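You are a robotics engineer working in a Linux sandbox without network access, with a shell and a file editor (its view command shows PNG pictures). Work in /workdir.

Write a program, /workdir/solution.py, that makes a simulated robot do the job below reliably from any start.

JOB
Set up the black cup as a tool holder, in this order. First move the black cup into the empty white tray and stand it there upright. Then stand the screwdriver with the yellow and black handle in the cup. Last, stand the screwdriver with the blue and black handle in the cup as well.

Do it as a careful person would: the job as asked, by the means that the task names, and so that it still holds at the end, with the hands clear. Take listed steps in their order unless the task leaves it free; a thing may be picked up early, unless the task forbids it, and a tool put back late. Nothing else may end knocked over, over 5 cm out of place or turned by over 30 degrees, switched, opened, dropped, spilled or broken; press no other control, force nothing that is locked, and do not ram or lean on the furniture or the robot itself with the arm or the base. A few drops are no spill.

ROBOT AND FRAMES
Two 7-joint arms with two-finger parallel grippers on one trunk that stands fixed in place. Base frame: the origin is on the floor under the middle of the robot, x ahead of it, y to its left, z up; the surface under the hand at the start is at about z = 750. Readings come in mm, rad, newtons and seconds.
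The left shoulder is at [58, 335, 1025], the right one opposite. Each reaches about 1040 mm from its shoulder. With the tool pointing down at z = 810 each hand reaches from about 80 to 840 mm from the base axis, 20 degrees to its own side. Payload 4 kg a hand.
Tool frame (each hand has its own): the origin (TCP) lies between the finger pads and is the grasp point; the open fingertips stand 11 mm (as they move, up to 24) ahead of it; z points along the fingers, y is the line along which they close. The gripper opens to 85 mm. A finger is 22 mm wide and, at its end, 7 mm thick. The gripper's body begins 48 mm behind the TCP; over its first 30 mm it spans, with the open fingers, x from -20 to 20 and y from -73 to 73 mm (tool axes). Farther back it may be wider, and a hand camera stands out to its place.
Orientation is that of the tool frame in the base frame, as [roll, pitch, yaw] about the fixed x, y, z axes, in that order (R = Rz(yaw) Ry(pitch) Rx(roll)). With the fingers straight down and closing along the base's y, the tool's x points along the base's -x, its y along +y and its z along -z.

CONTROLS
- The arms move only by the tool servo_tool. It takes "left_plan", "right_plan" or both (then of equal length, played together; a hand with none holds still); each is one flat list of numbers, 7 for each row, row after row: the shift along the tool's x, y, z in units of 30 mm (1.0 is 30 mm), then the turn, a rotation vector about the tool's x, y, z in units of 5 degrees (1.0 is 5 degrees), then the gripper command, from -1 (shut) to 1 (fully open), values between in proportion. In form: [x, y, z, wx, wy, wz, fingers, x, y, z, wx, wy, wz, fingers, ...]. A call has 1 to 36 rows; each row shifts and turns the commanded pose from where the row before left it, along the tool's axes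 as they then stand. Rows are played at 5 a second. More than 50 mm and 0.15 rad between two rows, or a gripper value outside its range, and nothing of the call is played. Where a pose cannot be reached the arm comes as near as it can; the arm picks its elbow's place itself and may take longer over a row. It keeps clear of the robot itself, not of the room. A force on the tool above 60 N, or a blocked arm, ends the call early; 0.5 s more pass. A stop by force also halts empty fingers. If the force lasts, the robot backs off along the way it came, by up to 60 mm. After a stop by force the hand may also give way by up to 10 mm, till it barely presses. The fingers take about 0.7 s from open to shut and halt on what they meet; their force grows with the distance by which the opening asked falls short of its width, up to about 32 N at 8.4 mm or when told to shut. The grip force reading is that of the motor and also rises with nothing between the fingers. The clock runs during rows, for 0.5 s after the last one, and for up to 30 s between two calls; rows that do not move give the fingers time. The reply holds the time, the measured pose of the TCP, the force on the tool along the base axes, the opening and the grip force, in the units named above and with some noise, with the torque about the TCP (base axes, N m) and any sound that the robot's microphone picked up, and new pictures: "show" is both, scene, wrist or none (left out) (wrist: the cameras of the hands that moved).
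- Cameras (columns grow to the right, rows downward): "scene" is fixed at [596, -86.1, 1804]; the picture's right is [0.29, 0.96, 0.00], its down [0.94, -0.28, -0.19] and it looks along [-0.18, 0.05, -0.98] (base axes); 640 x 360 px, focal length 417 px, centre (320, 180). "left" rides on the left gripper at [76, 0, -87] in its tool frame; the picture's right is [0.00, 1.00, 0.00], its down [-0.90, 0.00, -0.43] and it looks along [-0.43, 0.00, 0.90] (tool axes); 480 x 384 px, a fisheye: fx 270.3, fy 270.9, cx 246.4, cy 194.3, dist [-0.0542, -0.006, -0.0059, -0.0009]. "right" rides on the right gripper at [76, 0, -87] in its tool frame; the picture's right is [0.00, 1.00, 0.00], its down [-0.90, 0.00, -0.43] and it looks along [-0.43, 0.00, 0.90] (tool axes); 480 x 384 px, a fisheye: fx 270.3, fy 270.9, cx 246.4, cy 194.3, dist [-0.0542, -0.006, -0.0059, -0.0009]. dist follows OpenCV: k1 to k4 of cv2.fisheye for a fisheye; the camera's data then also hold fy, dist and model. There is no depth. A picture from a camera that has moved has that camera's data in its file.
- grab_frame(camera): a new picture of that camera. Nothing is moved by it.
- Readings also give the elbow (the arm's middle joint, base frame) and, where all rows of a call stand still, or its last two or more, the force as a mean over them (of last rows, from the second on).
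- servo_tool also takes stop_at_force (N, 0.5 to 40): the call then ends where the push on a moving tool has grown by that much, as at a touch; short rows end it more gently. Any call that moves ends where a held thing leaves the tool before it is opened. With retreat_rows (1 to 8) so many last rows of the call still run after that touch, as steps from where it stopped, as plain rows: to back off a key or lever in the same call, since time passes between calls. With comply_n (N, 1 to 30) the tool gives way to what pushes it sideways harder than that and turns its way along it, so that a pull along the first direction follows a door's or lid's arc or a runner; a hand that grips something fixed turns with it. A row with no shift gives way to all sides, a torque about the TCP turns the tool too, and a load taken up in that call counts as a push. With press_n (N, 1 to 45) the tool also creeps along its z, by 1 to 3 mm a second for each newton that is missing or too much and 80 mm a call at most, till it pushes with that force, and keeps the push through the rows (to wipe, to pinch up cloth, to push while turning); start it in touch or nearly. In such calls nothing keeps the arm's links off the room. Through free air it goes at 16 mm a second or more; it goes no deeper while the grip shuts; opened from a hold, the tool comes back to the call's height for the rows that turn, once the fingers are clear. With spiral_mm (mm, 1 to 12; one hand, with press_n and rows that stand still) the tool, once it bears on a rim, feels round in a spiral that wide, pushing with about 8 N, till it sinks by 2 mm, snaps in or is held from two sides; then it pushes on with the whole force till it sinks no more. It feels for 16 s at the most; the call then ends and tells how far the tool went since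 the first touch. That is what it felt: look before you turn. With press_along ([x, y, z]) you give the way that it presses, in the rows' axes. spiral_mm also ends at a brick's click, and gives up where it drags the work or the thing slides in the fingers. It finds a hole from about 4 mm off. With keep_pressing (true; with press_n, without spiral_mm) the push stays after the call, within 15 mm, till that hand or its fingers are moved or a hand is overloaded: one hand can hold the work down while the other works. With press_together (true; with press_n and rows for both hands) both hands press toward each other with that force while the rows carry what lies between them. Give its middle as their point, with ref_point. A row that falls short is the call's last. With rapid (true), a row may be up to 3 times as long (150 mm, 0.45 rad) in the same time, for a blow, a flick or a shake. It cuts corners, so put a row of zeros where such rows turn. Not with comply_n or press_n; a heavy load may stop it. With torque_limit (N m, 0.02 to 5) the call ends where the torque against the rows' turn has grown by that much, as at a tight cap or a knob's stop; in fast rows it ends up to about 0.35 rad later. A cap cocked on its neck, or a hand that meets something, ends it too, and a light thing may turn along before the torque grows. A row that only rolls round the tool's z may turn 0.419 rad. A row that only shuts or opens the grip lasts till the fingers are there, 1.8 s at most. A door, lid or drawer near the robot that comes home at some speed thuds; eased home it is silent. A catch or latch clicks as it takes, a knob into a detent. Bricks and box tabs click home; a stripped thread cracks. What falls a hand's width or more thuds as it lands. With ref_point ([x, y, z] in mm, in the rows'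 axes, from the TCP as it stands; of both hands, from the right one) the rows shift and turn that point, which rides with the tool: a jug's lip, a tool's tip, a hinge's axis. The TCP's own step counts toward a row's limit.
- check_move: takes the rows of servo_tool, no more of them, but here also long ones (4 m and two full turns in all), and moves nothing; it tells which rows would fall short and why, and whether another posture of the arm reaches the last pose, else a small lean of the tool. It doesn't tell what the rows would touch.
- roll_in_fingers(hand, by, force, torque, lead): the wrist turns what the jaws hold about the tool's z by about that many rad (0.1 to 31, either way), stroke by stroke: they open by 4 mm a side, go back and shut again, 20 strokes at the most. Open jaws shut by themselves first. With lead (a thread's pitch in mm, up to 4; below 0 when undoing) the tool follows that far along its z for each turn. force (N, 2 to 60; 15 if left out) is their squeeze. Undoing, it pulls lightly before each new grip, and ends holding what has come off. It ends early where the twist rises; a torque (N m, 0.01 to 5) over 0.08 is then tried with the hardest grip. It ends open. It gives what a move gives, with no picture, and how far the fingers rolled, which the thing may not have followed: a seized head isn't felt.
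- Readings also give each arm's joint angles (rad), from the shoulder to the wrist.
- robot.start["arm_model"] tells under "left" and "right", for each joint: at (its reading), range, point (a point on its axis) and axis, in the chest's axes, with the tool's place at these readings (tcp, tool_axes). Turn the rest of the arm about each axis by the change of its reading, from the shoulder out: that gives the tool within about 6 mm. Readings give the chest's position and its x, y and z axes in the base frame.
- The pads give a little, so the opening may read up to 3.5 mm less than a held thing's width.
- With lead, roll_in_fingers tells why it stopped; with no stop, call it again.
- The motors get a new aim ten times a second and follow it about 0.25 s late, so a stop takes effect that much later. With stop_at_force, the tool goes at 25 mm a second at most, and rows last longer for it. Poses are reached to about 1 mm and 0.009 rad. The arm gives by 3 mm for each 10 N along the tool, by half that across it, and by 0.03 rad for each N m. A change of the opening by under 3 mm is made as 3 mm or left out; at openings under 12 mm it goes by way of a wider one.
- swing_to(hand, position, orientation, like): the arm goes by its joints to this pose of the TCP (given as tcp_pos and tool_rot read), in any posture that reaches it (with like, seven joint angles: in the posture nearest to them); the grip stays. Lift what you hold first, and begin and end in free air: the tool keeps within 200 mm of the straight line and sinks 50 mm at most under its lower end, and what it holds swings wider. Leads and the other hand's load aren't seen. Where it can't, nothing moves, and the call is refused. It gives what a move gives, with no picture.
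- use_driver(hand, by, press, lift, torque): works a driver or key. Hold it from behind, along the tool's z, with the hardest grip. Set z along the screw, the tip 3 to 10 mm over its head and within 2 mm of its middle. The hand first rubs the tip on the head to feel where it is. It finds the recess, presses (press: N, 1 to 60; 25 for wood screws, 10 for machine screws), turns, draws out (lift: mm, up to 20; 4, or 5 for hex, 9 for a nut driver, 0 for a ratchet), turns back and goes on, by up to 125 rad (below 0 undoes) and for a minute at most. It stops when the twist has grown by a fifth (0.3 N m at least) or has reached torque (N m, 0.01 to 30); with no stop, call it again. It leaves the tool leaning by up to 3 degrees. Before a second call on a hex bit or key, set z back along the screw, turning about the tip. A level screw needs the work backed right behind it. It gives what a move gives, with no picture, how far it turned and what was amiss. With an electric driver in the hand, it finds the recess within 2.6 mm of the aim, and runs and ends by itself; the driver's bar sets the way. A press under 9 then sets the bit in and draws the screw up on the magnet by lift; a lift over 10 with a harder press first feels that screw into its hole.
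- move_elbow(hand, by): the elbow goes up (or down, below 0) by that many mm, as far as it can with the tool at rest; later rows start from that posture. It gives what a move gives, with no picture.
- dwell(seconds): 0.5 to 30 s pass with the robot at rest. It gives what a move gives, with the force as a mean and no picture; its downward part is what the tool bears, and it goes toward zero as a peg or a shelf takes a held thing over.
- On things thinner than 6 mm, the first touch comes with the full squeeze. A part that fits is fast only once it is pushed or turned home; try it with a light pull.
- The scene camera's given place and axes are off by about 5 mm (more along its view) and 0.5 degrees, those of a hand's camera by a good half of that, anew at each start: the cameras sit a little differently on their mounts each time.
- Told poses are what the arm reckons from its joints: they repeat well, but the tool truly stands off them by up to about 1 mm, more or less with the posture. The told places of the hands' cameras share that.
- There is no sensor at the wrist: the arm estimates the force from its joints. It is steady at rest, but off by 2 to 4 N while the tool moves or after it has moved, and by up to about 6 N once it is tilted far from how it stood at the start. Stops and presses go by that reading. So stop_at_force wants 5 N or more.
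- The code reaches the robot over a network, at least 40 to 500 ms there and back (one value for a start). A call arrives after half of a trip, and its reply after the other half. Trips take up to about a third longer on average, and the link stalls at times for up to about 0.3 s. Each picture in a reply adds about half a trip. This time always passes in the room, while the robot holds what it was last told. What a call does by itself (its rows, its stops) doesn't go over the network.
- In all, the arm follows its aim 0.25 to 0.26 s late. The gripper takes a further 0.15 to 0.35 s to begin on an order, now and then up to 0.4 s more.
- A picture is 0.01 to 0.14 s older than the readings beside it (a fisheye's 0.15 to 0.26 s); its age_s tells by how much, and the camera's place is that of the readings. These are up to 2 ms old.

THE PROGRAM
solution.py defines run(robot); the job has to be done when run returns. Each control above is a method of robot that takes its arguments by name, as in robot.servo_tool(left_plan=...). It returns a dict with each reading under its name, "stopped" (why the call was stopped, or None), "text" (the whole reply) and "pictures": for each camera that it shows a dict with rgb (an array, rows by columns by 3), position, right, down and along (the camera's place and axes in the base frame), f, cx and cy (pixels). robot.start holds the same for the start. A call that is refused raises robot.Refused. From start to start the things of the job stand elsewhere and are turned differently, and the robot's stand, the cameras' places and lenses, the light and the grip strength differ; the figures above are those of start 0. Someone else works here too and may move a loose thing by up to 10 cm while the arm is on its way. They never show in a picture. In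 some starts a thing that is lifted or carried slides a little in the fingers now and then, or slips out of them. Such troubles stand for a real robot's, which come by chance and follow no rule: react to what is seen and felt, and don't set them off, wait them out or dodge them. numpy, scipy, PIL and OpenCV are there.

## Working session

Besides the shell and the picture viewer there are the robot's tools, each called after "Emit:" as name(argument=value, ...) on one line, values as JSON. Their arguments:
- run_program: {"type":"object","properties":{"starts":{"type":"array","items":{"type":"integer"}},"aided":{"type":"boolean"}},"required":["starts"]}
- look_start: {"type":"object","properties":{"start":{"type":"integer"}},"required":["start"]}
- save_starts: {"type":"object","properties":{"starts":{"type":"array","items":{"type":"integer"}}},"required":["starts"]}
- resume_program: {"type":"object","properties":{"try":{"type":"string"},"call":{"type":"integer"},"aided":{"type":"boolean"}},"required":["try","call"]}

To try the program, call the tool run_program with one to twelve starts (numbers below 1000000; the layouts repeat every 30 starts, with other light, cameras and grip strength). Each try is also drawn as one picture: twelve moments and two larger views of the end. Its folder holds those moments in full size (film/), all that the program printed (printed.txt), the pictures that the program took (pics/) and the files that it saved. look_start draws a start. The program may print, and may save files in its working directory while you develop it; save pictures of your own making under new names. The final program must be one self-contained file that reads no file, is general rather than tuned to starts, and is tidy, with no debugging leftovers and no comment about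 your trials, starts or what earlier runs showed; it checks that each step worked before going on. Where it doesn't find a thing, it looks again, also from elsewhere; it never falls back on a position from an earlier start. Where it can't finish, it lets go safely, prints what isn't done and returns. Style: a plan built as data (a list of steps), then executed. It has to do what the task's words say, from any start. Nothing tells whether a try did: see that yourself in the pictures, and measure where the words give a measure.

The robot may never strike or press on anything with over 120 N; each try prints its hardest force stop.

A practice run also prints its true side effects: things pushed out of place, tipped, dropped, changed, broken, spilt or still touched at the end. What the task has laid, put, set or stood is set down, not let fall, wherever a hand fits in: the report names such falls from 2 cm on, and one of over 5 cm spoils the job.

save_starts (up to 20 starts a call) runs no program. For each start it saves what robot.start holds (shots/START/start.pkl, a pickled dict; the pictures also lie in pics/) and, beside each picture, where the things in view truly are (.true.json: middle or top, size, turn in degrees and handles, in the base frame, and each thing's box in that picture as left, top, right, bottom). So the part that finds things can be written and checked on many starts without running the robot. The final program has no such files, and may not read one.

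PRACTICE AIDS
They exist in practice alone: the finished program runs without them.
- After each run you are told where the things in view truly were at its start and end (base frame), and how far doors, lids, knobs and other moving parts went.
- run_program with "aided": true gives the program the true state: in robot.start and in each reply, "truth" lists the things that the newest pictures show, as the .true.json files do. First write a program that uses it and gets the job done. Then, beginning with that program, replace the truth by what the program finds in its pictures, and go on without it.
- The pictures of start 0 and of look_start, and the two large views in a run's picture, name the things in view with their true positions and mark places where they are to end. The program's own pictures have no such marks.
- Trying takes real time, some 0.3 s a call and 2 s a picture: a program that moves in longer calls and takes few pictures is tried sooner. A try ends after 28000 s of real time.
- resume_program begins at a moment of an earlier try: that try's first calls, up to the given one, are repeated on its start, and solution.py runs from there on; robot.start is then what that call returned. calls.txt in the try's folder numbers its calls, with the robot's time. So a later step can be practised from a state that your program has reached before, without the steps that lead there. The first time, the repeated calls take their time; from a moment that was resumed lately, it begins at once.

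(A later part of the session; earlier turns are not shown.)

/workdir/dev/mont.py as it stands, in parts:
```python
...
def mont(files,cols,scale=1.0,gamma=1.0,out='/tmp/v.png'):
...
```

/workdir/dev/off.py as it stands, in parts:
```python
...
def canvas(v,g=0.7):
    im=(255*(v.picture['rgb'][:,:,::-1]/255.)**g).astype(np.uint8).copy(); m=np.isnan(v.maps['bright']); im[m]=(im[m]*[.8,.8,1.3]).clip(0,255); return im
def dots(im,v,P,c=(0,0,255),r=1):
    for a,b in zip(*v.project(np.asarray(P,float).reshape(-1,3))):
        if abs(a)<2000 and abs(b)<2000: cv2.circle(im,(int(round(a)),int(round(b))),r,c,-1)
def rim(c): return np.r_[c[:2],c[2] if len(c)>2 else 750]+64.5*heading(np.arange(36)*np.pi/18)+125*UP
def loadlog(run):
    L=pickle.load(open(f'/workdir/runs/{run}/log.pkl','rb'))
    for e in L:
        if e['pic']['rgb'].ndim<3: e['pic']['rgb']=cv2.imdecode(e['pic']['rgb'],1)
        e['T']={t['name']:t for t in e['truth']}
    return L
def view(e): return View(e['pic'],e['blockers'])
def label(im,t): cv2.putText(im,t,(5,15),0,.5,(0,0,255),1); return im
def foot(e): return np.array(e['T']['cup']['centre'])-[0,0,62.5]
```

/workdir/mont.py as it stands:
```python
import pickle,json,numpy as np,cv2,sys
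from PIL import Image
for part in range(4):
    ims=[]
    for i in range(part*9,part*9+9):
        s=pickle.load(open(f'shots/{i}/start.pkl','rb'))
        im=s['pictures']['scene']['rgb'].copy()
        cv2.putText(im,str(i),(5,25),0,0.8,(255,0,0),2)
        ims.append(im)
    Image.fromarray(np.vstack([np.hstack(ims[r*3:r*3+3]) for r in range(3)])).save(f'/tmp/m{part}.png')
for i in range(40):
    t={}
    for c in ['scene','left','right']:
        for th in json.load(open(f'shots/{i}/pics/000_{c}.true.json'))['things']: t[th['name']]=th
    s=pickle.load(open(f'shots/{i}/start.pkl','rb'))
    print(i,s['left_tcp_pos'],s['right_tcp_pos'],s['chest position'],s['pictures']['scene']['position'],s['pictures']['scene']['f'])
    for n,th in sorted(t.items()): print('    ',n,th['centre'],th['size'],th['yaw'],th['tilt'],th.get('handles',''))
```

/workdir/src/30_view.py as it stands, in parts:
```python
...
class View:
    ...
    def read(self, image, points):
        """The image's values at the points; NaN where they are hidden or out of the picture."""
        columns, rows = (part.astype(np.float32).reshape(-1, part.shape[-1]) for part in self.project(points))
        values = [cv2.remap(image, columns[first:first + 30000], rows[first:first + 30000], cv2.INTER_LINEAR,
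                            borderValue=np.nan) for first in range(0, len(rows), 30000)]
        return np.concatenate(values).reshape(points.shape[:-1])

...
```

```bash
cd /workdir; cat src/50_arm.py src/60_plan.py
```

```text
# ---------------------------------------------------------------- moving an arm

ROOM = 35.0

# What a hand holds: its balls in the tool frame, and the tool's pose were it resting on the bench at the origin.
Load = namedtuple("Load", "name balls resting")


class Arm:
    """One arm with its gripper: its readings and its checked motions."""

    def __init__(self, robot, readings, name, bench):
        self.robot, self.readings, self.name, self.bench = robot, readings, name, bench
        self.side = HANDS[name]
        self.chain = Chain(robot.start["arm_model"][name], np.array(robot.start["chest position"]))
        self.other = None
        self.asked_gap = FULL_GAP
        self.load = None
        self.is_down = False
        rest = aimed([230.0, 480.0 * self.side, 1230.0], [570.0, 60.0 * self.side, BENCH_Z])
        self.rest = self.chain.postures(stacked([rest]), self.q)[0][0]

    @property
    def pose(self):
        return Pose(np.array(self.readings[f"{self.name}_tcp_pos"], float),
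                    Rotation.from_euler("xyz", self.readings[f"{self.name}_tool_rot"]).as_matrix())

    @property
    def q(self):
        return np.array(self.readings[f"{self.name}_joint angles"], float)

    @property
    def gap(self):
        return self.readings[f"{self.name}_finger_gap"]

    def rows(self, poses):
        rows, last = [], self.pose
        for pose in poses:
            rows.append([*(last.R.T @ (pose.p - last.p) / 30), *(np.degrees(turn_between(last.R, pose.R)) / 5),
                         2 * self.asked_gap / FULL_GAP - 1])
            last = pose
        return rows

    def play(self, rows, **options):
        """Play the rows; tell why they were stopped, if they were."""
        for first in range(0, len(rows), 36):
            plan = [float(value) for row in rows[first:first + 36] for value in row]
            self.readings.update(self.robot.servo_tool(**{f"{self.name}_plan": plan}, **options))
            if self.readings["stopped"]:
                return self.readings["stopped"]
        return None

    def glide(self, *goals, step=25.0):
        """Go along straight lines through free air."""
        stopped = self.play(self.rows(between(self.pose, goals, step, 0.1)))
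        if stopped or np.linalg.norm(self.pose.p - goals[-1].p) > 8:
            raise Trouble(f"the {self.name} hand did not arrive ({stopped or 'out of reach'})")

    def feel(self, goal, step=5.0, force=8.0):
        """Go slowly toward the goal; tell whether something was touched on the way."""
        self.is_down = True
        stopped = self.play(self.rows(between(self.pose, [goal], step, 0.03)), stop_at_force=force)
        if self.load and not self.holds():
            raise Trouble(f"the {self.name} hand lost what it held")
        return bool(stopped)

    def back_off(self):
        self.glide(backed_off(self.pose, 110), step=15.0)
        self.is_down = False

    def holds(self):
        return self.gap > 1.5

    def grip(self, gap):
        self.asked_gap = gap
        self.play(self.rows([self.pose] * 3))

    def balls(self, for_camera):
        """Balls round the arm as it stands; for its own camera only those round the fingers."""
        hand = hand_balls(self.gap)
        if for_camera == self.name:
            return carried_balls(self.pose, hand[hand[:, 2] > -80])
        points, radii = self.chain.balls(self.q[None], hand)
        return np.column_stack([points[0], radii])

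    def clearance(self, q, tool_balls, without=()):
        """The least gap to the bench's things and to the other arm at each of the postures."""
        points, radii = self.chain.balls(q, tool_balls)
        theirs, their_radii = self.other.chain.balls(self.other.q[None], hand_balls(FULL_GAP)[:10])
        apart = np.linalg.norm(points[:, :, None] - theirs[0], axis=-1) - radii[:, None] - their_radii
        return np.minimum(self.bench.clearance(points, radii, without), apart.min((1, 2)) - 40)

    def route(self, goal):
        """Postures that lead to the goal by straight, clear moves of the joints."""
        balls, without = hand_balls(max(self.gap, 30.0)), ()
        if self.load:
            balls, without = np.vstack([balls, self.load.balls]), (self.load.name,)
        stops = np.vstack([self.q, goal, self.detours(goal)])
        room = np.minimum(self.clearance(stops, balls, without), ROOM + 4) - 4
        parts = np.linspace(0, 1, 17)
        lengths = np.linalg.norm(stops[:, None] - stops, axis=-1) + 0.3 + (ROOM - room) / 20
        lengths[2:][room[2:] < ROOM / 2] = np.inf

        def is_clear(a, b):
            gaps = self.clearance(stops[a] + parts[:, None] * (stops[b] - stops[a]), balls, without)
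            return (gaps >= np.minimum(ROOM, np.minimum(room[a] + 60 * parts, room[b] + 60 * parts[::-1]))).all()

        for _ in range(400):
            _, before = csgraph.dijkstra(lengths, indices=0, return_predecessors=True)
            if before[1] < 0:
                break
            way = [1]
            while way[0] != 0:
                way.insert(0, before[way[0]])
            blocked = [leg for leg in zip(way, way[1:]) if not is_clear(*leg)]
            if not blocked:
                return stops[way[1:]]
            lengths[tuple(zip(*blocked))] = np.inf
        raise Trouble(f"the {self.name} arm has no clear way")

    def detours(self, goal):
        """Postures off the straight way to the goal, most of them with the tool higher."""
        rng = np.random.default_rng(0)
        straight = self.q + np.clip(rng.uniform(-0.3, 1.3, (80, 1)), 0, 1) * (goal - self.q)
        pose = self.chain.forward(straight)[0]
        offsets = rng.normal([-30, 0, 100], [60, 60, 60], pose.p.shape)
        vias, good = self.chain.solve(Pose(pose.p + offsets, turn(rng.normal(size=offsets.shape), 0.12) @ pose.R), straight)
        return vias[good]

    def swing(self, goal):
        """Go to a posture, in pieces short enough that the way is the one that was checked."""
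        for end in self.route(goal):
            start = self.q
            count = int(np.ceil(np.abs((end - start) * [1, 1, 1, 1, 0.7, 0.7, 0.4]).max() / 0.9))
            for part in np.arange(1, count + 1) / count:
                self.swing_straight(start + part * (end - start))
                if self.load and not self.holds():
                    raise Trouble(f"the {self.name} hand lost what it held")

    def swing_straight(self, q):
        """Go to a posture near by; if the joints won't, take the tool along the same way by rows."""
        if np.abs(q - self.q).max() < 0.02:
            return
        way = [Pose(*parts) for parts in zip(*self.chain.forward(np.linspace(self.q, q, 7)[1:])[0])]
        try:
            self.readings.update(self.robot.swing_to(
                hand=self.name, position=way[-1].p.tolist(), like=q.tolist(),
                orientation=Rotation.from_matrix(way[-1].R).as_euler("xyz").tolist()))
        except self.robot.Refused:
            self.glide(*way)
        if self.readings["stopped"]:
            raise Trouble(f"the {self.name} arm was stopped ({self.readings['stopped']})")

    def park(self):
        self.swing(self.rest)
        if self.asked_gap < FULL_GAP:
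            self.grip(FULL_GAP)


# ---------------------------------------------------------------- choosing grasps and ways

CUP_GAP, LET_GO_GAP = 44.0, 50.0
HOVER = 75.0
CARRY_HEIGHT = 60.0
LOOKOUT_HEIGHT = 425.0
OVER_RIM = CUP_HEIGHT + 25.0
LEAN = np.radians(13)

# A grasp of a lying screwdriver at a station along it: the tool tilts toward the tip and rolls to the side;
# `way` is 1 with the camera toward the tip; `gap` is the opening on the way down.
Grasp = namedtuple("Grasp", "station gap tilt way roll")
Choice = namedtuple("Choice", "cost arm q pose kind")


def screwdriver_grasps():
    """All grasps with their costs.  Those of the shaft only serve to fetch a screwdriver out of a tight place."""
    rolls = {0: 0.0, -12: 0.6, 12: 0.6, -24: 1.5, 24: 1.5}
    handle = product({42: 0.0, 58: 0.6}.items(), {56: 0.0, 44: 1.0}.items(),
                     {(45, 1): 0.0, (38, 1): 0.1, (30, 1): 0.3, (20, 1): 0.6, (10, 1): 0.9, (0, 1): 1.2, (-12, 1): 1.8,
                      (28, -1): 0.7, (15, -1): 0.9, (0, -1): 1.2, (-12, -1): 1.8}.items(), rolls.items())
    shaft = product({122: 1.0, 150: 1.5, 180: 2.5}.items(), [(26, 0.0)],
                    [((tilt, way), abs(tilt) / 40) for tilt in (-30, -15, 0, 15, 30) for way in (-1, 1)],
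                    {**rolls, -36: 2.0, 36: 2.0}.items())
    grasps = {}
    for parts in [*handle, *shaft]:
        (station, gap, (tilt, way), roll), costs = zip(*parts)
        grasps[Grasp(station, gap, np.radians(tilt), way, np.radians(roll))] = sum(costs)
    return grasps


def lifted(pose, by=HOVER):
    """The pose raised, with no move across the fingers."""
    across = pose.R[:, 1]
    return shifted(pose, by * unit(UP - across[2] * across))


def backed_off(pose, by=HOVER):
    """The pose drawn back and up, with no move across the fingers."""
    return shifted(pose, by * unit(lifted(pose, 1.0).p - pose.p - pose.R[:, 2]))


def options(arm, kinds, hovers, poses, costs, balls, without, least_gap):
    """The poses that the arm can go straight to from their hovers, with the hover's posture; the best first."""
    room = arm.bench.clearance(to_base(stacked(poses), balls[:, :3]), balls[:, 3], without)
    worth = [i for i in np.argsort(costs + crowding(room)) if room[i] > least_gap]
    if not worth:
        return []
    q, good = arm.chain.postures(stacked([hovers[i] for i in worth]), arm.q)
    end, reached, strain = arm.chain.follow(q, [stacked([poses[i] for i in worth])])
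    gap = np.minimum(arm.clearance(end, balls, without), arm.clearance((q + end) / 2, balls, without))
    cost = np.asarray(costs)[worth] + strain + 0.08 * np.abs(q - arm.q).max(1) + crowding(gap)
    return best_first(Choice(cost[k], arm, q[k], poses[i], kinds[i])
                      for k, i in enumerate(worth) if good[k] and reached[k] and gap[k] > least_gap)


def crowding(gap):
    return 4 * np.exp(-np.maximum(gap, -20) / 8)


def best_first(choices):
    return sorted(choices, key=lambda choice: choice.cost)


def choose_lookout(arms, spot):
    """The best posture from which a hand's camera looks down on this spot of the bench; None if there is none."""
    kinds = list(product(np.radians(np.arange(0, 360, 45)), (20.0, 100.0, 200.0)))
    poses = [aimed(spot + [-back, 0, LOOKOUT_HEIGHT], spot + 40 * UP, roll) for roll, back in kinds]
    found = [options(arm, kinds, poses, poses, [back / 80 for _, back in kinds], hand_balls(FULL_GAP), (), 40) for arm in arms]
    return min(sum(found, []), key=lambda choice: choice.cost, default=None)


def rim_grasp(cup, angle, tilt, way):
    """A pinch of the cup's wall, the tool leaning by `tilt` along the rim with its camera on top."""
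    out, along = heading(angle), way * heading(angle + np.pi / 2)
    depth = min(6.0, 15 * np.cos(tilt) - 13.5 * np.sin(tilt) - 3)
    p = cup + (CUP_RIM - 2.5) * out - 11 * np.sin(tilt) * along + (CUP_HEIGHT - depth) * UP
    return Pose(p, axes(np.sin(tilt) * along - np.cos(tilt) * UP, along))


def cup_way(bench, start):
    """Corners for the cup's foot from `start` to over the tray: low, and round the fixtures if it can be."""
    vias = on_plane(np.vstack([(start + bench.tray.centre)[:2] / 2,
                               lattice(np.arange(400, 950, 40), np.arange(-280, 300, 40))]), 0.0)
    parts = np.linspace(0, 1, 14)[:, None]
    ways = []
    for height, toll in ((CARRY_HEIGHT, 0.0), (100.0, 100.0), (175.0, 300.0)):
        first, last = np.r_[start[:2], BENCH_Z + height], np.r_[bench.tray.centre[:2], BENCH_Z + height]
        vias[:, 2] = BENCH_Z + height
        path = np.concatenate([first + parts * (vias[:, None] - first), last + parts * (vias[:, None] - last)], 1)
        x0, x1, y0, y1, _ = bench.boxes[bench.boxes[:, 4] > BENCH_Z + height - 25].T
        x, y = path[..., :1], path[..., 1:2]
        gap = box_distance(np.maximum(x0 - x, x - x1), np.maximum(y0 - y, y - y1)).min(-1) - CUP_RIM
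        wanted = np.minimum(25, np.minimum(gap[:, :1], gap[:, 14:15]))
        legs = level_distance(vias, first), level_distance(vias, last)
        cost = toll + legs[0] + legs[1] + 0.1 * np.abs(legs[0] - legs[1]) + 20 * np.maximum(wanted - gap, 0).sum(1)
        ways.append((cost.min(), [first, vias[cost.argmin()].copy(), last]))
    return min(ways, key=lambda way: way[0])[1]


def cup_carry(arm, q, grasp, foot):
    """The poses that take the cup, held by `grasp` and with this foot, over the tray with least strain; or None."""
    first, via, last = cup_way(arm.bench, foot)
    low = np.r_[last[:2], BENCH_Z + TRAY_FLOOR]
    stops = [(first, 0), ((first + via) / 2, 0.25), (via, 0.5), ((via + last) / 2, 0.75), (last, 1), (low, 1)]
    yaws = np.radians(np.arange(-120, 121, 15))
    paths = [[Pose(to + turn(UP, part * yaw) @ (grasp.p - foot), turn(UP, part * yaw) @ grasp.R) for to, part in stops]
             for yaw in yaws]
    q, good, cost = np.tile(q, (len(yaws), 1)), True, 0.3 * yaws ** 2
    for leg in zip(*paths):
        q, reached, strain = arm.chain.follow(q, [stacked(leg)])
        gap = arm.clearance(q, hand_balls(CUP_GAP), ("cup",))
        good, cost = good & reached & (gap > 0), cost + (strain + crowding(gap)) / 3
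    return paths[np.where(good, cost, np.inf).argmin()][:-1] if good.any() else None


def choose_cup_grasp(arms, cup, tried):
    """The best pinch of the cup's rim from which the tray can be reached."""
    kinds = list(product(np.radians(np.arange(0, 360, 15)), np.radians([0, 15, 25, 35, 42, 48, 53, 58, 63]), (-1, 1)))
    poses = [rim_grasp(cup, *kind) for kind in kinds]
    hovers = [backed_off(pose) for pose in poses]
    costs = [2.5 * kind[1] ** 2 + 0.5 * tried.count(kind) for kind in kinds]
    found = [options(arm, kinds, hovers, poses, costs, hand_balls(CUP_GAP), ("cup",), 2) for arm in arms]
    for choice in best_first(sum(found, []))[:40]:
        q = choice.arm.chain.follow(choice.q[None], [stacked([choice.pose])])[0][0]
        if cup_carry(choice.arm, q, choice.pose, cup):
            return choice
    raise Trouble("no hand can take the cup to the tray")


def grasp_pose(rod, grasp):
    """The tool's pose for this grasp: as deep as the bench lets the fingertips go."""
    down = turn(rod.axis, grasp.roll) @ axes(rod.axis, -UP)[:, 0]
    R = axes(np.sin(grasp.tilt) * rod.axis + np.cos(grasp.tilt) * down, grasp.way * rod.axis)
    middle = rod.butt + grasp.station * rod.axis
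    tips_below = np.abs(R[2]) @ [11, grasp.gap / 2 + 3, FINGERTIP]
    reach = max((BENCH_Z + 3 + tips_below - middle[2]) / -R[2, 2], 8.0)
    return Pose(middle - reach * R[:, 2], R)


def in_tool(pose, rod):
    return Rod(pose.R.T @ (rod.butt - pose.p), pose.R.T @ rod.axis)


def standing_rod(cup, colour, angle, lean):
    """A screwdriver on its tip in the cup, leaning toward `angle`, its handle just short of the rim."""
    toward = heading(angle)
    axis = -np.sin(lean) * toward - np.cos(lean) * UP
    at_rim = cup + CUP_HEIGHT * UP + (resting_radius(lean) - 2) * toward
    tip = at_rim + (CUP_HEIGHT - CUP_FLOOR) / np.cos(lean) * axis
    return Rod(tip - DRIVER_LENGTH[colour] * axis, axis)


def standing_pose(cup, colour, held, angle, lean, roll):
    """The tool's pose that stands the held screwdriver so; at no `roll` the hand is on its upper side."""
    rod = standing_rod(cup, colour, angle, lean)
    R = axes(rod.axis, turn(rod.axis, roll) @ heading(angle)) @ axes(held.axis, UP).T
    return Pose(rod.butt - R @ held.butt, R)


def standings(arm, colour, held):
    """Ways to stand the held screwdriver in the cup, clear of one that is there already; the best first."""
    bench = arm.bench
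    kinds = list(product(np.radians(np.arange(0, 360, 15)), [LEAN], np.radians([0, -30, 30, -60, 60, -90, 90])))
    poses = [standing_pose(bench.cup, colour, held, *kind) for kind in kinds]
    hovers = [shifted(pose, OVER_RIM * UP) for pose in poses]
    balls = rod_balls(held, colour)
    beside = np.min([bench.clearance(to_base(stacked(poses), balls[:-2, :3]) + height * UP, balls[:-2, 3],
                                     ("top", "tray", "cup", colour)) for height in (0, 30, 60, 90)], 0)
    costs = np.array([0.5 * roll ** 2 for _, _, roll in kinds]) + crowding(beside)
    return options(arm, kinds, hovers, poses, costs, hand_balls(LET_GO_GAP), (colour,), 3)


def choose_grasp(arms, rod, colour, tried):
    """The best grasp of a lying screwdriver; much rather one from which it can be stood in the cup."""
    grasps = {grasp: cost + tried.count(grasp) for grasp, cost in screwdriver_grasps().items()}
    poses = {grasp: grasp_pose(rod, grasp) for grasp in grasps}
    found = []
    for arm, gap in product(arms, {grasp.gap for grasp in grasps}):
        kinds = [grasp for grasp in grasps if grasp.gap == gap and in_tool(poses[grasp], rod._replace(
            butt=rod.butt + grasp.station * rod.axis)).butt[2] < FINGERTIP - 2.5]
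        found += options(arm, kinds, [lifted(poses[kind]) for kind in kinds], [poses[kind] for kind in kinds],
                         [grasps[kind] for kind in kinds], hand_balls(gap), ("top", colour), -2)
    if not found:
        raise Trouble(f"no hand can get at the {colour} screwdriver")
    whole = [choice._replace(cost=choice.cost + 6) for choice in found]
    for choice in [choice for choice in best_first(found) if choice.kind.station < HANDLE_END][:12]:
        if choice.cost + 0.5 < best_first(whole)[0].cost:
            ends = standings(choice.arm, colour, in_tool(choice.pose, rod))
            whole += [choice._replace(cost=choice.cost + end.cost) for end in ends[:1]]
    return best_first(whole)[0]


def resting_places(arm):
    """Free places on the bench for what the arm holds, turned so that it is easy to take again; the best first."""
    bench, load = arm.bench, arm.load
    spots = lattice(bench.tester[0] + np.arange(-270, 200, 40), arm.side * np.arange(-100, 500, 40),
                    np.radians(np.arange(-180, 180, 30)))
    spin = turn(UP, spots[:, 2])
    poses = Pose(on_plane(spots, 0.0) + spin @ load.resting.p, spin @ load.resting.R)
    points = to_base(poses, load.balls[:, :3])
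    gap = bench.clearance(points, load.balls[:, 3], ("top", load.name))
    on_bench = (points[..., 0] > bench.tester[0] - 320).all(1)
    if bench.tray is not None:
        on_bench &= (bench.beyond_tray(points).max(0) > 0).all(1)
    costs = (crowding(gap - 20) + 1 - np.cos(spots[:, 2] + arm.side * np.radians(80))
             + level_distance(spots, [bench.tester[0] - 190, 300 * arm.side, 0]) / 300)
    best = [i for i in np.argsort(costs) if on_bench[i] and gap[i] > 15][:150]
    poses = [Pose(poses.p[i], poses.R[i]) for i in best]
    return options(arm, best, [lifted(pose) for pose in poses], poses, costs[best],
                   hand_balls(LET_GO_GAP), ("top", load.name), 10) if best else []
```

```bash
cd /workdir; cat src/70_job.py dev/hook.py dev/brief.py dev/ed.py dev/off.py
```

```text
# ---------------------------------------------------------------- the job

ATTEMPTS = 10

# Spots of the bench to look down on when something is not found.
LOOKOUTS = [np.array([x, y, BENCH_Z]) for x, y in ((520, 0), (500, 330), (500, -330), (850, 0), (720, 330))]


class Job:
    """Looks at the bench and moves the cup and the screwdrivers."""

    def __init__(self, robot):
        self.robot = robot
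        self.bench = Bench()
        self.readings = dict(robot.start)
        self.arms = {name: Arm(robot, self.readings, name, self.bench) for name in HANDS}
        self.arms["left"].other, self.arms["right"].other = self.arms["right"], self.arms["left"]
        self.tried = []

    # -- looking

    def look(self, *cameras):
        return [View(self.robot.grab_frame(camera=camera)["pictures"][camera],
                     np.vstack([arm.balls(camera) for arm in self.arms.values()])) for camera in cameras]

    def look_down(self, spot):
        """The view of a hand's camera from above this spot, if an arm can take it there."""
        choice = choose_lookout(self.arms.values(), spot)
        if choice is None:
            return []
        choice.arm.swing(choice.q)
        views = self.look(choice.arm.name)
        choice.arm.park()
        return views

    def find_holder(self, views):
        """Note where the fixtures, the cup and the tray are."""
        bench = self.bench
        if bench.tester is None:
            fixtures = find_fixture(views, TESTER_HALF, BENCH_Z + 35, -1), find_fixture(views, BOARDS_HALF, BENCH_Z + 18, 1)
            if any(middle is None for middle in fixtures):
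                return
            bench.set_fixtures(*fixtures)
        bench.cup = find_cup(views, BENCH_Z)
        bench.tray = find_tray(views if bench.cup is None else [view.without(cup_balls(bench.cup)) for view in views])
        if bench.cup_is_in_tray():
            bench.cup[2] += TRAY_FLOOR

    def find_screwdrivers(self, views):
        """Note where the screwdrivers are: in the cup, or else on the bench."""
        bench = self.bench
        bench.rods = {}
        for colour in DRIVER_LENGTH:
            rod = find_standing(views, colour, bench.cup) or find_lying(views, colour, bench.is_open)
            if rod:
                bench.rods[colour] = rod

    def survey(self):
        """Find all things: with the arms drawn back, from above the tray, and from elsewhere if some don't show."""
        bench = self.bench
        for arm in self.arms.values():
            arm.park()
        views = self.look("scene", *HANDS)
        self.find_holder(views)
        for spot in ([] if bench.tray is None else [bench.tray.centre]) + LOOKOUTS:
            views += self.look_down(spot)
            self.find_holder(views)
            if bench.cup is not None and bench.tray is not None:
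                self.find_screwdrivers(views)
                if len(bench.rods) == len(DRIVER_LENGTH):
                    return

    def see_cup(self, views, within, steady=0.0):
        """Note where the cup is now, unless within `steady` of where it was; tell how far it has moved."""
        cup = find_cup(views, self.bench.cup[2], self.bench.cup)
        moved = np.inf if cup is None else level_distance(cup, self.bench.cup)
        if moved > within:
            raise Trouble("the cup is not where it was")
        if moved > steady:
            self.bench.cup = cup
        return moved

    def screwdriver_stayed(self, arm, colour, within):
        """Note where the lying screwdriver is now, from the hand's camera; tell whether that is where it was."""
        before = self.bench.rods[colour]
        rod = find_lying(self.look(arm.name), colour, lambda points: level_distance(points, before.butt) < 260)
        if rod is None:
            raise Trouble(f"the {colour} screwdriver is not where it was")
        self.bench.rods[colour] = rod
        return max(level_distance(rod.butt + 50 * rod.axis, before.butt + 50 * before.axis),
                   100 * np.linalg.norm(rod.axis - before.axis)) < within

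    # -- the cup

    def pick_cup(self):
        bench = self.bench
        if bench.cup is None or bench.tray is None:
            raise Trouble("the cup or the tray is not to be seen")
        _, arm, q, _, kind = choose_cup_grasp(self.arms.values(), bench.cup, self.tried)
        self.tried.append(kind)
        arm.grip(CUP_GAP)
        arm.swing(q)
        self.see_cup(self.look(arm.name), 45)
        arm.glide(backed_off(rim_grasp(bench.cup, *kind), 45))
        self.see_cup(self.look(arm.name), 20)
        if arm.feel(rim_grasp(bench.cup, *kind)):
            raise Trouble("the fingers met something on the way to the cup's wall")
        arm.grip(0.0)
        if not 1.5 < arm.gap < 10:
            raise Trouble("the fingers did not close on the cup's wall")
        pose, balls = arm.pose, cup_balls(bench.cup)
        arm.load = Load("cup", np.column_stack([(balls[:, :3] - pose.p) @ pose.R, balls[:, 3]]),
                        shifted(pose, BENCH_Z * UP - bench.cup))
        return arm, pose.R.T @ (bench.cup - pose.p)

    def move_cup(self):
        """Take the cup by its wall, carry it over the tray and set it down there."""
        bench = self.bench
        arm, held = self.pick_cup()

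        def foot():
            return arm.pose.p + arm.pose.R @ held

        for _ in range(4):
            path = cup_carry(arm, arm.q, arm.pose, foot())
            if path is None:
                raise Trouble("the tray is out of the hand's reach")
            arm.glide(path[0], step=12.0)
            arm.glide(*path[1:], step=20.0)
            self.see_tray(arm)
            if level_distance(foot(), bench.tray.centre) > 25:
                continue
            down = shifted(arm.pose, bench.tray.centre + TRAY_FLOOR * UP - foot())
            arm.glide(shifted(down, (CARRY_HEIGHT - TRAY_FLOOR) * UP))
            touched = arm.feel(shifted(down, -12 * UP), step=3.0, force=6.0)
            self.see_tray(arm)
            bench.cup = np.r_[foot()[:2], BENCH_Z + TRAY_FLOOR]
            if touched and foot()[2] < BENCH_Z + 15 and bench.cup_is_in_tray():
                return self.let_go(arm, CUP_GAP)
        raise Trouble("the cup did not come to stand in the tray")

    def see_tray(self, arm):
        """Note where the tray is now, if it has clearly moved, looking past the cup in the hand."""
        views = [view.without(carried_balls(arm.pose, arm.load.balls)) for view in self.look("scene", *HANDS)]
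        tray = find_tray(views, self.bench.tray.centre)
        if tray is None:
            raise Trouble("the tray is not to be seen")
        if level_distance(tray.centre, self.bench.tray.centre) > 20:
            self.bench.tray = tray

    # -- the screwdrivers

    def reach_screwdriver(self, colour):
        """Bring a hand close over the screwdriver, and see that it lies still."""
        rods = self.bench.rods
        if colour not in rods:
            raise Trouble(f"the {colour} screwdriver is not to be seen")
        _, arm, q, _, grasp = choose_grasp(self.arms.values(), rods[colour], colour, self.tried)
        self.tried.append(grasp)
        arm.grip(grasp.gap)
        arm.swing(q)
        if self.screwdriver_stayed(arm, colour, 30):
            arm.glide(lifted(grasp_pose(rods[colour], grasp), 45))
            if self.screwdriver_stayed(arm, colour, 10):
                return arm, grasp
        raise Trouble(f"the {colour} screwdriver has moved")

    def pick_screwdriver(self, colour):
        arm, grasp = self.reach_screwdriver(colour)
        rod = self.bench.rods[colour]
        if arm.feel(grasp_pose(rod, grasp)):
            raise Trouble(f"the fingers met something on the way to the {colour} screwdriver")
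        arm.grip(0.0)
        if not arm.holds() or abs(arm.gap - 2 * np.interp(grasp.station, *PROFILE)) > 8:
            raise Trouble(f"the fingers did not close on the {colour} screwdriver")
        held = in_tool(arm.pose, rod)
        held = Rod(held.butt * [1, 0, 1], unit(held.axis * [1, 0, 1]))
        arm.load = Load(colour, rod_balls(held, colour), grasp_pose(single(lying_rods(np.zeros((1, 3)))), grasp))
        arm.glide(lifted(arm.pose, 110), step=15.0)
        if grasp.station > HANDLE_END:
            raise Trouble(f"the {colour} screwdriver needs another grasp")
        return arm, held

    def see_held(self, arm, held):
        """The screwdriver in the tool frame: as it was taken, unless it shows to have slid."""
        colour = arm.load.name
        slide = find_slide(self.look(arm.name)[0], arm.pose, colour, held)
        if slide is None:
            raise Trouble(f"the {colour} screwdriver does not sit right in the fingers")
        if abs(slide) > 12:
            held = Rod(held.butt + slide * held.axis, held.axis)
            arm.load = arm.load._replace(balls=rod_balls(held, colour))
        return held

    def stand_screwdriver(self, colour):
        """Take the screwdriver by its handle and lower it, tip first, on to the cup's floor."""
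        bench = self.bench
        arm, held = self.pick_screwdriver(colour)

        def cup_stayed():
            return self.see_cup(self.look("scene", *HANDS), 150, steady=35) < 35

        for _ in range(4):
            held = self.see_held(arm, held)
            ways = standings(arm, colour, held)
            if not ways:
                raise Trouble(f"the {colour} screwdriver needs another grasp")
            arm.swing(ways[0].q)
            held = self.see_held(arm, held)
            if not cup_stayed():
                continue
            pose = standing_pose(bench.cup, colour, held, *ways[0].kind)
            arm.glide(shifted(pose, OVER_RIM * UP))
            if not arm.feel(shifted(pose, 60 * UP)) and cup_stayed():
                if arm.feel(shifted(pose, -25 * UP), step=3.0, force=6.0) and arm.pose.p[2] < pose.p[2] + 20:
                    bench.rods[colour] = Rod(to_base(arm.pose, held.butt[None])[0], arm.pose.R @ held.axis)
                    return self.let_go(arm, LET_GO_GAP)
            arm.glide(shifted(pose, OVER_RIM * UP), step=12.0)
        raise Trouble(f"the {colour} screwdriver did not reach the cup's floor")

    # -- letting go

    def let_go(self, arm, gap):
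        arm.load = None
        arm.grip(gap)
        arm.back_off()

    def clear_hands(self):
        """Set down what a hand still holds, and draw the hands back from the bench."""
        for arm in self.arms.values():
            if arm.load and arm.holds():
                arm.glide(shifted(arm.pose, 60 * UP), step=12.0)
                places = resting_places(arm)
                if not places:
                    raise Trouble("there is no free place on the bench")
                arm.swing(places[0].q)
                arm.feel(shifted(places[0].pose, -15 * UP), step=3.0, force=6.0)
            if arm.asked_gap == 0.0:
                self.let_go(arm, max(CUP_GAP, arm.gap + 20))
            elif arm.is_down:
                arm.back_off()


Step = namedtuple("Step", "task is_done do")

PLAN = [
    Step("stand the black cup in the white tray",
         lambda bench: bench.cup_is_in_tray(), lambda job: job.move_cup()),
    Step("stand the yellow and black screwdriver in the cup",
         lambda bench: bench.stands_in_cup("yellow"), lambda job: job.stand_screwdriver("yellow")),
    Step("stand the blue and black screwdriver in the cup",
         lambda bench: bench.stands_in_cup("blue"), lambda job: job.stand_screwdriver("blue")),
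]


def run(robot):
    job = Job(robot)
    to_do = PLAN
    for attempts_left in range(ATTEMPTS, -1, -1):
        try:
            job.clear_hands()
            job.survey()
            to_do = [step for step in PLAN if not step.is_done(job.bench)]
            if not to_do or not attempts_left:
                break
            print(f"Next: {to_do[0].task}.")
            to_do[0].do(job)
        except (Trouble, robot.Refused) as trouble:
            print(f"Trouble: {trouble}.")
    print("Not done: " + "; ".join(step.task for step in to_do) + "." if to_do else "The job is done.")


# ======== development hooks (not part of the final program)
import pickle, traceback, time as _time
np.set_printoptions(precision=1, suppress=True, linewidth=220)
_N={'yellow':'cross screwdriver','blue':'flat screwdriver'}
class _D: T={}; log=[]; out=[]; job=None; last={}
def _p(*a): _D.out.append('%6.1f '%(_D.job.readings['time_s'] if _D.job else 0)+' '.join(str(x) for x in a))
def _trod(col):
    t=_D.T.get(_N[col])
    if not t: return None
    a=unit(np.array(t['centre'])-t['handles'][0]); y=np.radians(t['yaw']); ti=np.radians(t['tilt'])
    b=np.array([np.cos(y)*np.cos(ti),np.sin(y)*np.cos(ti),np.sin(ti)])
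    c=[b*[s,s,u] for s in(1,-1) for u in(1,-1)]; b=max(c,key=lambda v:v@a); a=b if b@a>0.998 else a
    return Rod(np.array(t['centre'])-a*DRIVER_LENGTH[col]/2,a)
def _truth(r):
    for t in r.get('truth') or []:
        _D.T[t['name']]=t
        if t['name'] in('cup','parts tray',*_N.values()):
            o=_D.last.get(t['name']); c=np.array(t['centre'])
            held=[a.load.name for a in _D.job.arms.values() if a.load] if _D.job else []
            if (o is None or np.linalg.norm(o-c)>4) and t['name'] not in [_N.get(h,h) for h in held]: _p('   TRUTH',t['name'],t['centre'],'yaw',t['yaw'],'tilt',t['tilt']); _D.last[t['name']]=c
class _R:
    def __init__(s,r): s.r=r; s.start=r.start; s.Refused=r.Refused; s.n=0
    def __getattr__(s,k):
        def f(**kw):
            s.n+=1
            try: r=getattr(s.r,k)(**kw)
            except s.Refused as e: _p('REFUSED',k,e,kw if k=='swing_to' else '',[a.q for a in _D.job.arms.values()]); raise
            _truth(r)
            if k=='grab_frame':
                j=_D.job; c=kw['camera']
                _D.log.append(dict(tag=traceback.extract_stack()[-4].name if traceback.extract_stack()[-3].name in('look',) else traceback.extract_stack()[-3].name,cam=c,pic=r['pictures'][c],truth=list(_D.T.values()),rd={a:b for a,b in j.readings.items() if a not in('pictures','truth')},
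                    blockers=np.vstack([a.balls(c) for a in j.arms.values()]),load={a.name:a.load and (a.load.name,a.load.balls) for a in j.arms.values()},tester=j.bench.tester,call=s.n))
            elif k!='check_move':
                h=kw.get('hand') or ('left' if 'left_plan' in kw else 'right')
                ex=[l for l in r['text'].split('\n') if l.split(':')[0] not in s.start and 'mean force' not in l and 'mean force' not in l.replace('_',' ') and 'joints allow' not in l and l.strip()]
                if r['stopped'] or ex or 'stop_at_force' in kw: _p('  #%d'%s.n,k,h,np.array(r[h+'_tcp_pos']),'gap',r[h+'_finger_gap'],'F',r[h+'_wrist_force'],(r['stopped'] or '')[:70],[e[:90] for e in ex if 'topped' not in e[:12]] or '')
            return r
        return f
def _wrap(name,show):
    f=globals()[name]
    def g(*a,**k):
        t=_time.time(); r=f(*a,**k)
        try: m=show(r,*a,**k)
        except Exception as e: m='hook error %r'%e
        _p('  ',name,m,'[pic %d, %.1fs]'%(len(_D.log)-1,_time.time()-t)); return r
    globals()[name]=g
def _ec(r,n): return 'None' if r is None else '%s err %s'%(r,(r[:2]-_D.T[n]['centre'][:2]) if n in _D.T else '')
def _er(r,col):
    if r is None: return col+' None'
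    t=_trod(col); return '%s %s v%.2f'%(col,r.butt,_D.val)+(' err %s %.0f°'%(r.butt-t.butt,np.degrees(np.arccos(min(1,r.axis@t.axis)))) if t else '')
_loc=locate
def locate(*a):
    r=_loc(*a); _D.val=r[1]; return r
def _eh(r,v,pose,col,held):
    d=lambda h:'(%.0f %.0f %.0f %.0f°)'%(*h.butt,np.degrees(np.arctan2(h.axis[2],h.axis[0])))
    t=_trod(col); return 'assumed %s slide %s true %s'%(d(held),r if r is None else round(r),d(in_tool(pose,t)) if t else '')
_wrap('find_cup',lambda r,*a:_ec(r,'cup')+' v%.2f'%_D.val); _wrap('find_tray',lambda r,*a:_ec(r and r.centre,'parts tray')+(' cup %s tilt %s'%(_D.T['cup']['centre'],_D.T['cup']['tilt']) if len(a)>1 and 'cup' in _D.T else ''))
_wrap('find_lying',lambda r,v,col,*a:_er(r,col)); _wrap('find_standing',lambda r,v,col,*a:_er(r,col)); _wrap('find_slide',_eh)
_wrap('choose_cup_grasp',lambda r,*a:'%s %s c%.1f'%(r.arm.name,np.degrees(r.kind[:2]),r.cost))
_wrap('choose_grasp',lambda r,*a:'%s s%d g%d b%.0f w%d r%.0f c%.1f'%(r.arm.name,*r.kind[:2],np.degrees(r.kind[2]),r.kind[3],np.degrees(r.kind[4]),r.cost))
_sp=standing_pose
def _lg(self,arm,gap,f=Job.let_go): _p('   let_go',arm.name,arm.pose.p,arm.load and arm.load.name); return f(self,arm,gap)
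Job.let_go=_lg
_ji=Job.__init__
def _init(s,r): _ji(s,r); _D.job=s
Job.__init__=_init
_run=run; _print=print
def print(*a): _p(*a); _print('%.0f'%_D.job.readings['time_s'],*a) if not a[0].startswith('Next') else None
def run(robot):
    _D.T={}; _D.log=[]; _D.out=[]; _D.job=None; _D.last={}
    try: _truth(robot.start); _run(_R(robot))
    except Exception: _D.out.append(traceback.format_exc()); _print(traceback.format_exc()[-600:])
    finally:
        open('log.txt','w').write('\n'.join(_D.out)+'\n')
        for e in _D.log: e['pic']=dict(e['pic'],rgb=cv2.imencode('.png',e['pic']['rgb'])[1])
        pickle.dump(_D.log,open('log.pkl','wb'))
import sys,re
# print the lines round each trouble, the truth moves, and the choices
for run in sys.argv[1:]:
    L=open(f'/workdir/runs/{run}/log.txt').read().split('\n'); keep=set()
    for i,l in enumerate(L):
        if 'Trouble' in l or 'Traceback' in l: keep|=set(range(max(4,i-3),i+1))
        if i>3 and ('TRUTH' in l or 'choose' in l): keep.add(i)
        if 'REFUSED' in l: L[i]=l[:60]; keep.add(i)
    print('==',run); [print(re.sub(' +',' ',L[i])[:170]) for i in sorted(keep)]
def sub(f,a,b,n=1):
    s=open(f).read(); assert s.count(a)>=1,(f,a); open(f,'w').write(s.replace(a,b) if n==0 else s.replace(a,b,n))
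def cut(f,a,b,new):
    s=open(f).read(); i=s.index(a); j=s.index(b,i) if b else len(s); open(f,'w').write(s[:i]+new+s[j:])
import pickle,json,sys,time,glob
exec(''.join(open(f).read() for f in sorted(glob.glob('/workdir/src/[1-6]*.py'))))
np.set_printoptions(precision=1,suppress=True,linewidth=200)
class Fake: pass
def truth(n):
    T={}
    for c in ('left','right','scene'):
        for t in json.load(open(f'/workdir/shots/{n}/pics/000_{c}.true.json'))['things']: T[t['name']]=t
    return T
NAMES={'yellow':'cross screwdriver','blue':'flat screwdriver'}
def true_rod(t,col):
    a=unit(np.array(t['centre'])-t['handles'][0])
    if t['centre'][2]>770: return Rod(np.array(t['centre'])-a*DRIVER_LENGTH[col]/2,a)
    y=np.radians(t['yaw']); return single(lying_rods(np.r_[(np.array(t['centre'])-heading(y)*(DRIVER_LENGTH[col]/2-52))[:2],y][None]))
def setup(n):
    r=Fake(); r.start=pickle.load(open(f'/workdir/shots/{n}/start.pkl','rb')); b=Bench(); rd=dict(r.start); T=truth(n)
    arms=[Arm(r,rd,k,b) for k in HANDS]; arms[0].other,arms[1].other=arms[1],arms[0]
    for a in arms: rd[a.name+'_joint angles']=a.rest
    b.cup=np.array(T['cup']['centre'])-[0,0,62.5]; t=T['parts tray']; b.tray=Tray(np.r_[t['centre'][:2],750.],np.radians(t['yaw']+90))
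    for col,k in NAMES.items(): b.rods[col]=true_rod(T[k],col)
    b.set_fixtures(*pickle.load(open('/workdir/dev/F.pkl','rb'))[n]); return b,arms,T
def blockers(rd,start,cam):
    C=[];Rr=[]
    for k in HANDS:
        ch=Chain(start['arm_model'][k],np.array(start['chest position']))
        hb=hand_balls(rd[k+'_finger_gap'])
        if k==cam:
            pose=Pose(np.array(rd[k+'_tcp_pos']),Rotation.from_euler('xyz',rd[k+'_tool_rot']).as_matrix()); hb=hb[(hb[:,2]>-80)]
            C.append(to_base(pose,hb[:,:3])); Rr.append(hb[:,3])
        else:
            c,r=ch.balls(np.array([rd[k+'_joint angles']]),hb); C.append(c[0]); Rr.append(r)
    return np.column_stack([np.vstack(C),np.concatenate(Rr)])
def start_views(n):
    s=pickle.load(open(f'/workdir/shots/{n}/start.pkl','rb'))
    return [View(s['pictures'][c],blockers(s,s,c)) for c in ('scene','left','right')]
sys.path.insert(0,'/workdir/dev'); from mont import mont
def canvas(v,g=0.7):
    im=(255*(v.picture['rgb'][:,:,::-1]/255.)**g).astype(np.uint8).copy(); m=np.isnan(v.maps['bright']); im[m]=(im[m]*[.8,.8,1.3]).clip(0,255); return im
def dots(im,v,P,c=(0,0,255),r=1):
    for a,b in zip(*v.project(np.asarray(P,float).reshape(-1,3))):
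        if abs(a)<2000 and abs(b)<2000: cv2.circle(im,(int(round(a)),int(round(b))),r,c,-1)
def rim(c): return np.r_[c[:2],c[2] if len(c)>2 else 750]+64.5*heading(np.arange(36)*np.pi/18)+125*UP
def loadlog(run):
    L=pickle.load(open(f'/workdir/runs/{run}/log.pkl','rb'))
    for e in L:
        if e['pic']['rgb'].ndim<3: e['pic']['rgb']=cv2.imdecode(e['pic']['rgb'],1)
        e['T']={t['name']:t for t in e['truth']}
    return L
def view(e): return View(e['pic'],e['blockers'])
def label(im,t): cv2.putText(im,t,(5,15),0,.5,(0,0,255),1); return im
def foot(e): return np.array(e['T']['cup']['centre'])-[0,0,62.5]
```

```bash
cd /workdir; cat runs/012_start19/log.txt | cut -c1-170 | sed 's/  */ /g' | tail -75; cat dev/mont.py
```

```text
 124.3 find_lying yellow [460.2 390.5 766.8] v0.75 err [-3.3 3.3 1.8] 2° [pic 17, 0.5s]
 124.3 #50 servo_tool left [446. 358.3 779.9] gap 56.3 F [5.2, -4.1, 2.6] 
 131.6 find_slide assumed (37 -0 -3 152°) slide 13 true (36 -0 -1 154°) [pic 18, 0.1s]
 139.3 find_slide assumed (26 -0 3 152°) slide -5 true (36 -1 -1 154°) [pic 19, 0.1s]
 139.3 find_cup [ 420.2 -107.1 754. ] err [-15.8 -8.1] v0.72 [pic 22, 0.6s]
 141.5 #62 servo_tool left [ 470.3 -127.9 998.3] gap 31.9 F [2.9, -3.9, 1.2] 
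 145.8 find_cup [ 436.7 -101.2 754. ] err [ 0.7 -2.2] v0.68 [pic 25, 0.4s]
 145.8 #66 servo_tool left [ 469.7 -127.4 929.8] gap 31.9 F [0.6, -3.2, 0.5] stopped in row 27 (left hand): the force on the tool changed by as muc 
 152.9 let_go left [ 469.7 -127.4 929.8] yellow
 152.9 TRUTH cross screwdriver [469.0, -126.0, 859.0] yaw 133.0 tilt 75
 167.6 find_cup [ 436.8 -102.6 750. ] err [ 0.8 -3.6] v0.70 [pic 28, 0.7s]
 167.6 find_tray [ 429.3 -103. 750. ] err [-2.7 -3. ] [pic 28, 0.7s]
 182.2 find_cup [443. -98.1 750. ] err [7. 0.9] v0.76 [pic 29, 1.7s]
 182.2 find_tray [432.5 -98.6 750. ] err [0.5 1.4] [pic 29, 2.6s]
 182.2 find_standing yellow [ 488.2 -141.5 957.7] v0.76 err [1.2 3.8 0.2] 5° [pic 29, 0.2s]
 182.2 find_standing blue None [pic 29, 0.1s]
 182.2 find_lying blue [ 308.4 -311.7 766.8] v0.87 err [1.1 2.2 1.8] 2° [pic 29, 4.7s]
 182.2 Next: stand the blue and black screwdriver in the cup.
 182.2 choose_grasp left s42 g56 b20 w1 r0 c1.9 [pic 29, 1.4s]
 198.1 find_lying blue [ 309. -308.9 766.8] v0.83 err [1.7 5. 1.8] 3° [pic 30, 0.2s]
 199.5 find_lying blue [ 308.5 -309.7 766.8] v0.81 err [1.2 4.2 1.8] 2° [pic 31, 0.3s]
 199.5 #89 servo_tool left [ 340.2 -329.8 778.9] gap 56.0 F [1.7, -1.9, 3.1] 
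 204.1 #91 servo_tool left [ 339.3 -329.8 880. ] gap 0.0 F [2.6, -2.7, -0.9] stopped in row 8 (left hand): the held thing left the tool; the comman 
 206.1 Trouble: the left hand did not arrive (stopped in row 8 (left hand): the held thing left the tool; the commanded pose is now the measured one).
 206.1 let_go left [ 339.3 -329.8 880. ] blue
 206.1 TRUTH flat screwdriver [417.0, -319.0, 757.0] yaw -51.0 tilt 173
 220.9 find_cup [ 432. -109.5 750. ] err [ -4. -10.5] v0.70 [pic 34, 1.3s]
 220.9 find_tray [ 429.3 -102.5 750. ] err [-2.7 -2.5] [pic 34, 1.1s]
 235.3 find_cup [442.9 -97.5 750. ] err [6.9 1.5] v0.76 [pic 35, 0.9s]
 235.3 find_tray [432.6 -99.5 750. ] err [0.6 0.5] [pic 35, 1.1s]
 235.3 find_standing yellow [ 489.5 -142.5 956.1] v0.76 err [ 2.5 2.8 -1.4] 3° [pic 35, 0.1s]
 235.3 find_standing blue None [pic 35, 0.0s]
 235.3 find_lying blue [ 352.1 -235.6 766.8] v0.84 err [ 1.9 0.9 -3.2] 5° [pic 35, 2.7s]
 235.3 Next: stand the blue and black screwdriver in the cup.
 235.3 choose_grasp left s42 g56 b30 w1 r0 c2.1 [pic 35, 1.9s]
 252.8 find_lying blue [ 350.5 -233.3 766.8] v0.80 err [ 0.4 3.1 -3.2] 5° [pic 36, 0.1s]
 254.2 find_lying blue [ 349.1 -234.4 766.8] v0.80 err [-1. 2. -3.2] 5° [pic 37, 0.1s]
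 254.2 #115 servo_tool left [ 371. -260.2 779.1] gap 56.0 F [2.2, -2.0, 3.3] 
 261.3 find_slide assumed (-36 0 -4 30°) slide 0 true (-33 -1 -7 35°) [pic 38, 0.1s]
 269.1 find_slide assumed (-36 0 -4 30°) slide 1 true (-33 2 -6 35°) [pic 39, 0.1s]
 269.1 find_cup [ 436. -102.2 754. ] err [-0. -3.2] v0.54 [pic 42, 0.5s]
 272.1 #126 servo_tool left [ 397. -102.4 995.6] gap 32.5 F [2.3, -2.9, 1.7] 
 277.3 find_cup [405.5 -77.2 754. ] err [-30.5 21.8] v0.52 [pic 45, 0.5s]
 280.8 find_slide assumed (-36 0 -4 30°) slide 0 true (-36 2 -6 36°) [pic 46, 0.1s]
 283.1 find_slide assumed (-36 0 -4 30°) slide 0 true (-38 0 -4 35°) [pic 47, 0.1s]
 283.1 find_cup [ 421.4 -157.9 754. ] err [-14.6 -58.9] v0.44 [pic 50, 0.4s]
 283.1 find_slide assumed (-36 0 -4 30°) slide 0 true (-38 0 -4 35°) [pic 51, 0.0s]
 287.6 find_slide assumed (-36 0 -4 30°) slide -1 true (-36 3 -6 37°) [pic 52, 0.1s]
 287.6 find_cup [ 435.7 -102.2 754. ] err [-0.3 -3.2] v0.55 [pic 55, 0.8s]
 287.6 find_slide assumed (-36 0 -4 30°) slide -1 true (-36 3 -7 37°) [pic 56, 0.1s]
 291.9 find_slide assumed (-36 0 -4 30°) slide 0 true (-35 2 -6 36°) [pic 57, 0.0s]
 291.9 find_cup [ 436.1 -102.4 754. ] err [ 0.1 -3.4] v0.54 [pic 60, 0.3s]
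 294.0 #152 servo_tool left [ 391.1 -119.6 995.5] gap 31.9 F [1.5, -4.0, 2.8] 
 298.2 find_cup [438.2 -99.6 754. ] err [ 2.2 -0.6] v0.51 [pic 63, 0.2s]
 298.2 TRUTH cup [433.0, -102.0, 817.0] yaw -180.0 tilt 0
 298.2 TRUTH cross screwdriver [465.0, -127.0, 859.0] yaw 134.0 tilt 75
 298.2 #156 servo_tool left [ 391.6 -119.4 938.3] gap 31.9 F [2.7, -4.8, 4.3] stopped in row 23 (left hand): the force on the tool changed by as muc 
 304.4 let_go left [ 391.6 -119.4 938.3] blue
 304.4 TRUTH flat screwdriver [394.0, -132.0, 863.0] yaw 14.0 tilt 97
 315.9 find_cup [ 427.6 -115.4 750. ] err [ -4.4 -13.4] v0.60 [pic 66, 0.6s]
 315.9 find_tray [ 427.9 -100.3 750. ] err [-4.1 -0.3] [pic 66, 0.9s]
 330.5 find_cup [ 439.2 -100.4 750. ] err [7.2 1.6] v0.68 [pic 67, 0.9s]
 330.5 find_tray [ 432.8 -100. 750. ] err [0.8 0. ] [pic 67, 1.1s]
 330.5 find_standing yellow [ 485. -144. 957.3] v0.76 err [ 1.7 3. -0.3] 4° [pic 67, 0.1s]
 330.5 find_standing blue None [pic 67, 0.0s]
 330.5 find_lying blue [768.4 134.6 766.8] v0.43 err [ 387. 269.7 -202.4] 87° [pic 67, 2.5s]
 330.5 Next: stand the blue and black screwdriver in the cup.
 330.5 Trouble: no hand can get at the blue screwdriver.
 337.0 find_cup [ 427.8 -115. 750. ] err [ -4.2 -13. ] v0.59 [pic 70, 0.6s]
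 337.0 find_tray [ 428.4 -102.4 750. ] err [-3.6 -2.4] [pic 70, 0.7s]
 351.6 find_cup [ 438.7 -101.6 750. ] err [6.7 0.4] v0.68 [pic 71, 1.2s]
 351.6 find_tray [433.1 -99.3 750. ] err [1.1 0.7] [pic 71, 1.1s]
 351.6 find_standing yellow [ 484.9 -143.5 957.9] v0.75 err [1.5 3.5 0.3] 5° [pic 71, 0.1s]
 351.6 find_standing blue [ 377.4 -140.1 964.5] v0.77 err [-4. -5. -4.7] 8° [pic 71, 0.0s]
 351.6 The job is done.
import sys,numpy as np,cv2,glob
def mont(files,cols,scale=1.0,gamma=1.0,out='/tmp/v.png'):
    ims=[]
    for f in files:
        im=cv2.imread(f) if isinstance(f,str) else f
        im=(255*(im/255.)**gamma).astype(np.uint8)
        im=cv2.resize(im,None,fx=scale,fy=scale,interpolation=cv2.INTER_CUBIC if scale>1 else cv2.INTER_AREA)
        if isinstance(f,str): cv2.putText(im,f.split('/')[-1][:-4],(5,15),0,0.5,(0,0,255),1)
        ims.append(im)
    H=max(i.shape[0] for i in ims);W=max(i.shape[1] for i in ims)
    rows=(len(ims)+cols-1)//cols
    M=np.zeros((rows*H,cols*W,3),np.uint8)
    for k,im in enumerate(ims):
        M[k//cols*H:k//cols*H+im.shape[0],k%cols*W:k%cols*W+im.shape[1]]=im
    cv2.imwrite(out,M)
if __name__=='__main__':
    mont(sys.argv[4:],int(sys.argv[1]),float(sys.argv[2]),float(sys.argv[3]))
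```

```bash
cd /workdir; cat > /tmp/a1.py <<'E'
exec(open('/workdir/dev/off.py').read())
L=loadlog('012_start19')
ims=[]
for i in (67,43,44,45,48,49):
    e=L[i]; v=view(e); im=canvas(v); dots(im,v,rim(foot(e))); ims.append(label(im,f"{i} {e['cam']}"))
mont(ims,3,1.0)
E
python3 /tmp/a1.py
```

```text
(no output)
```

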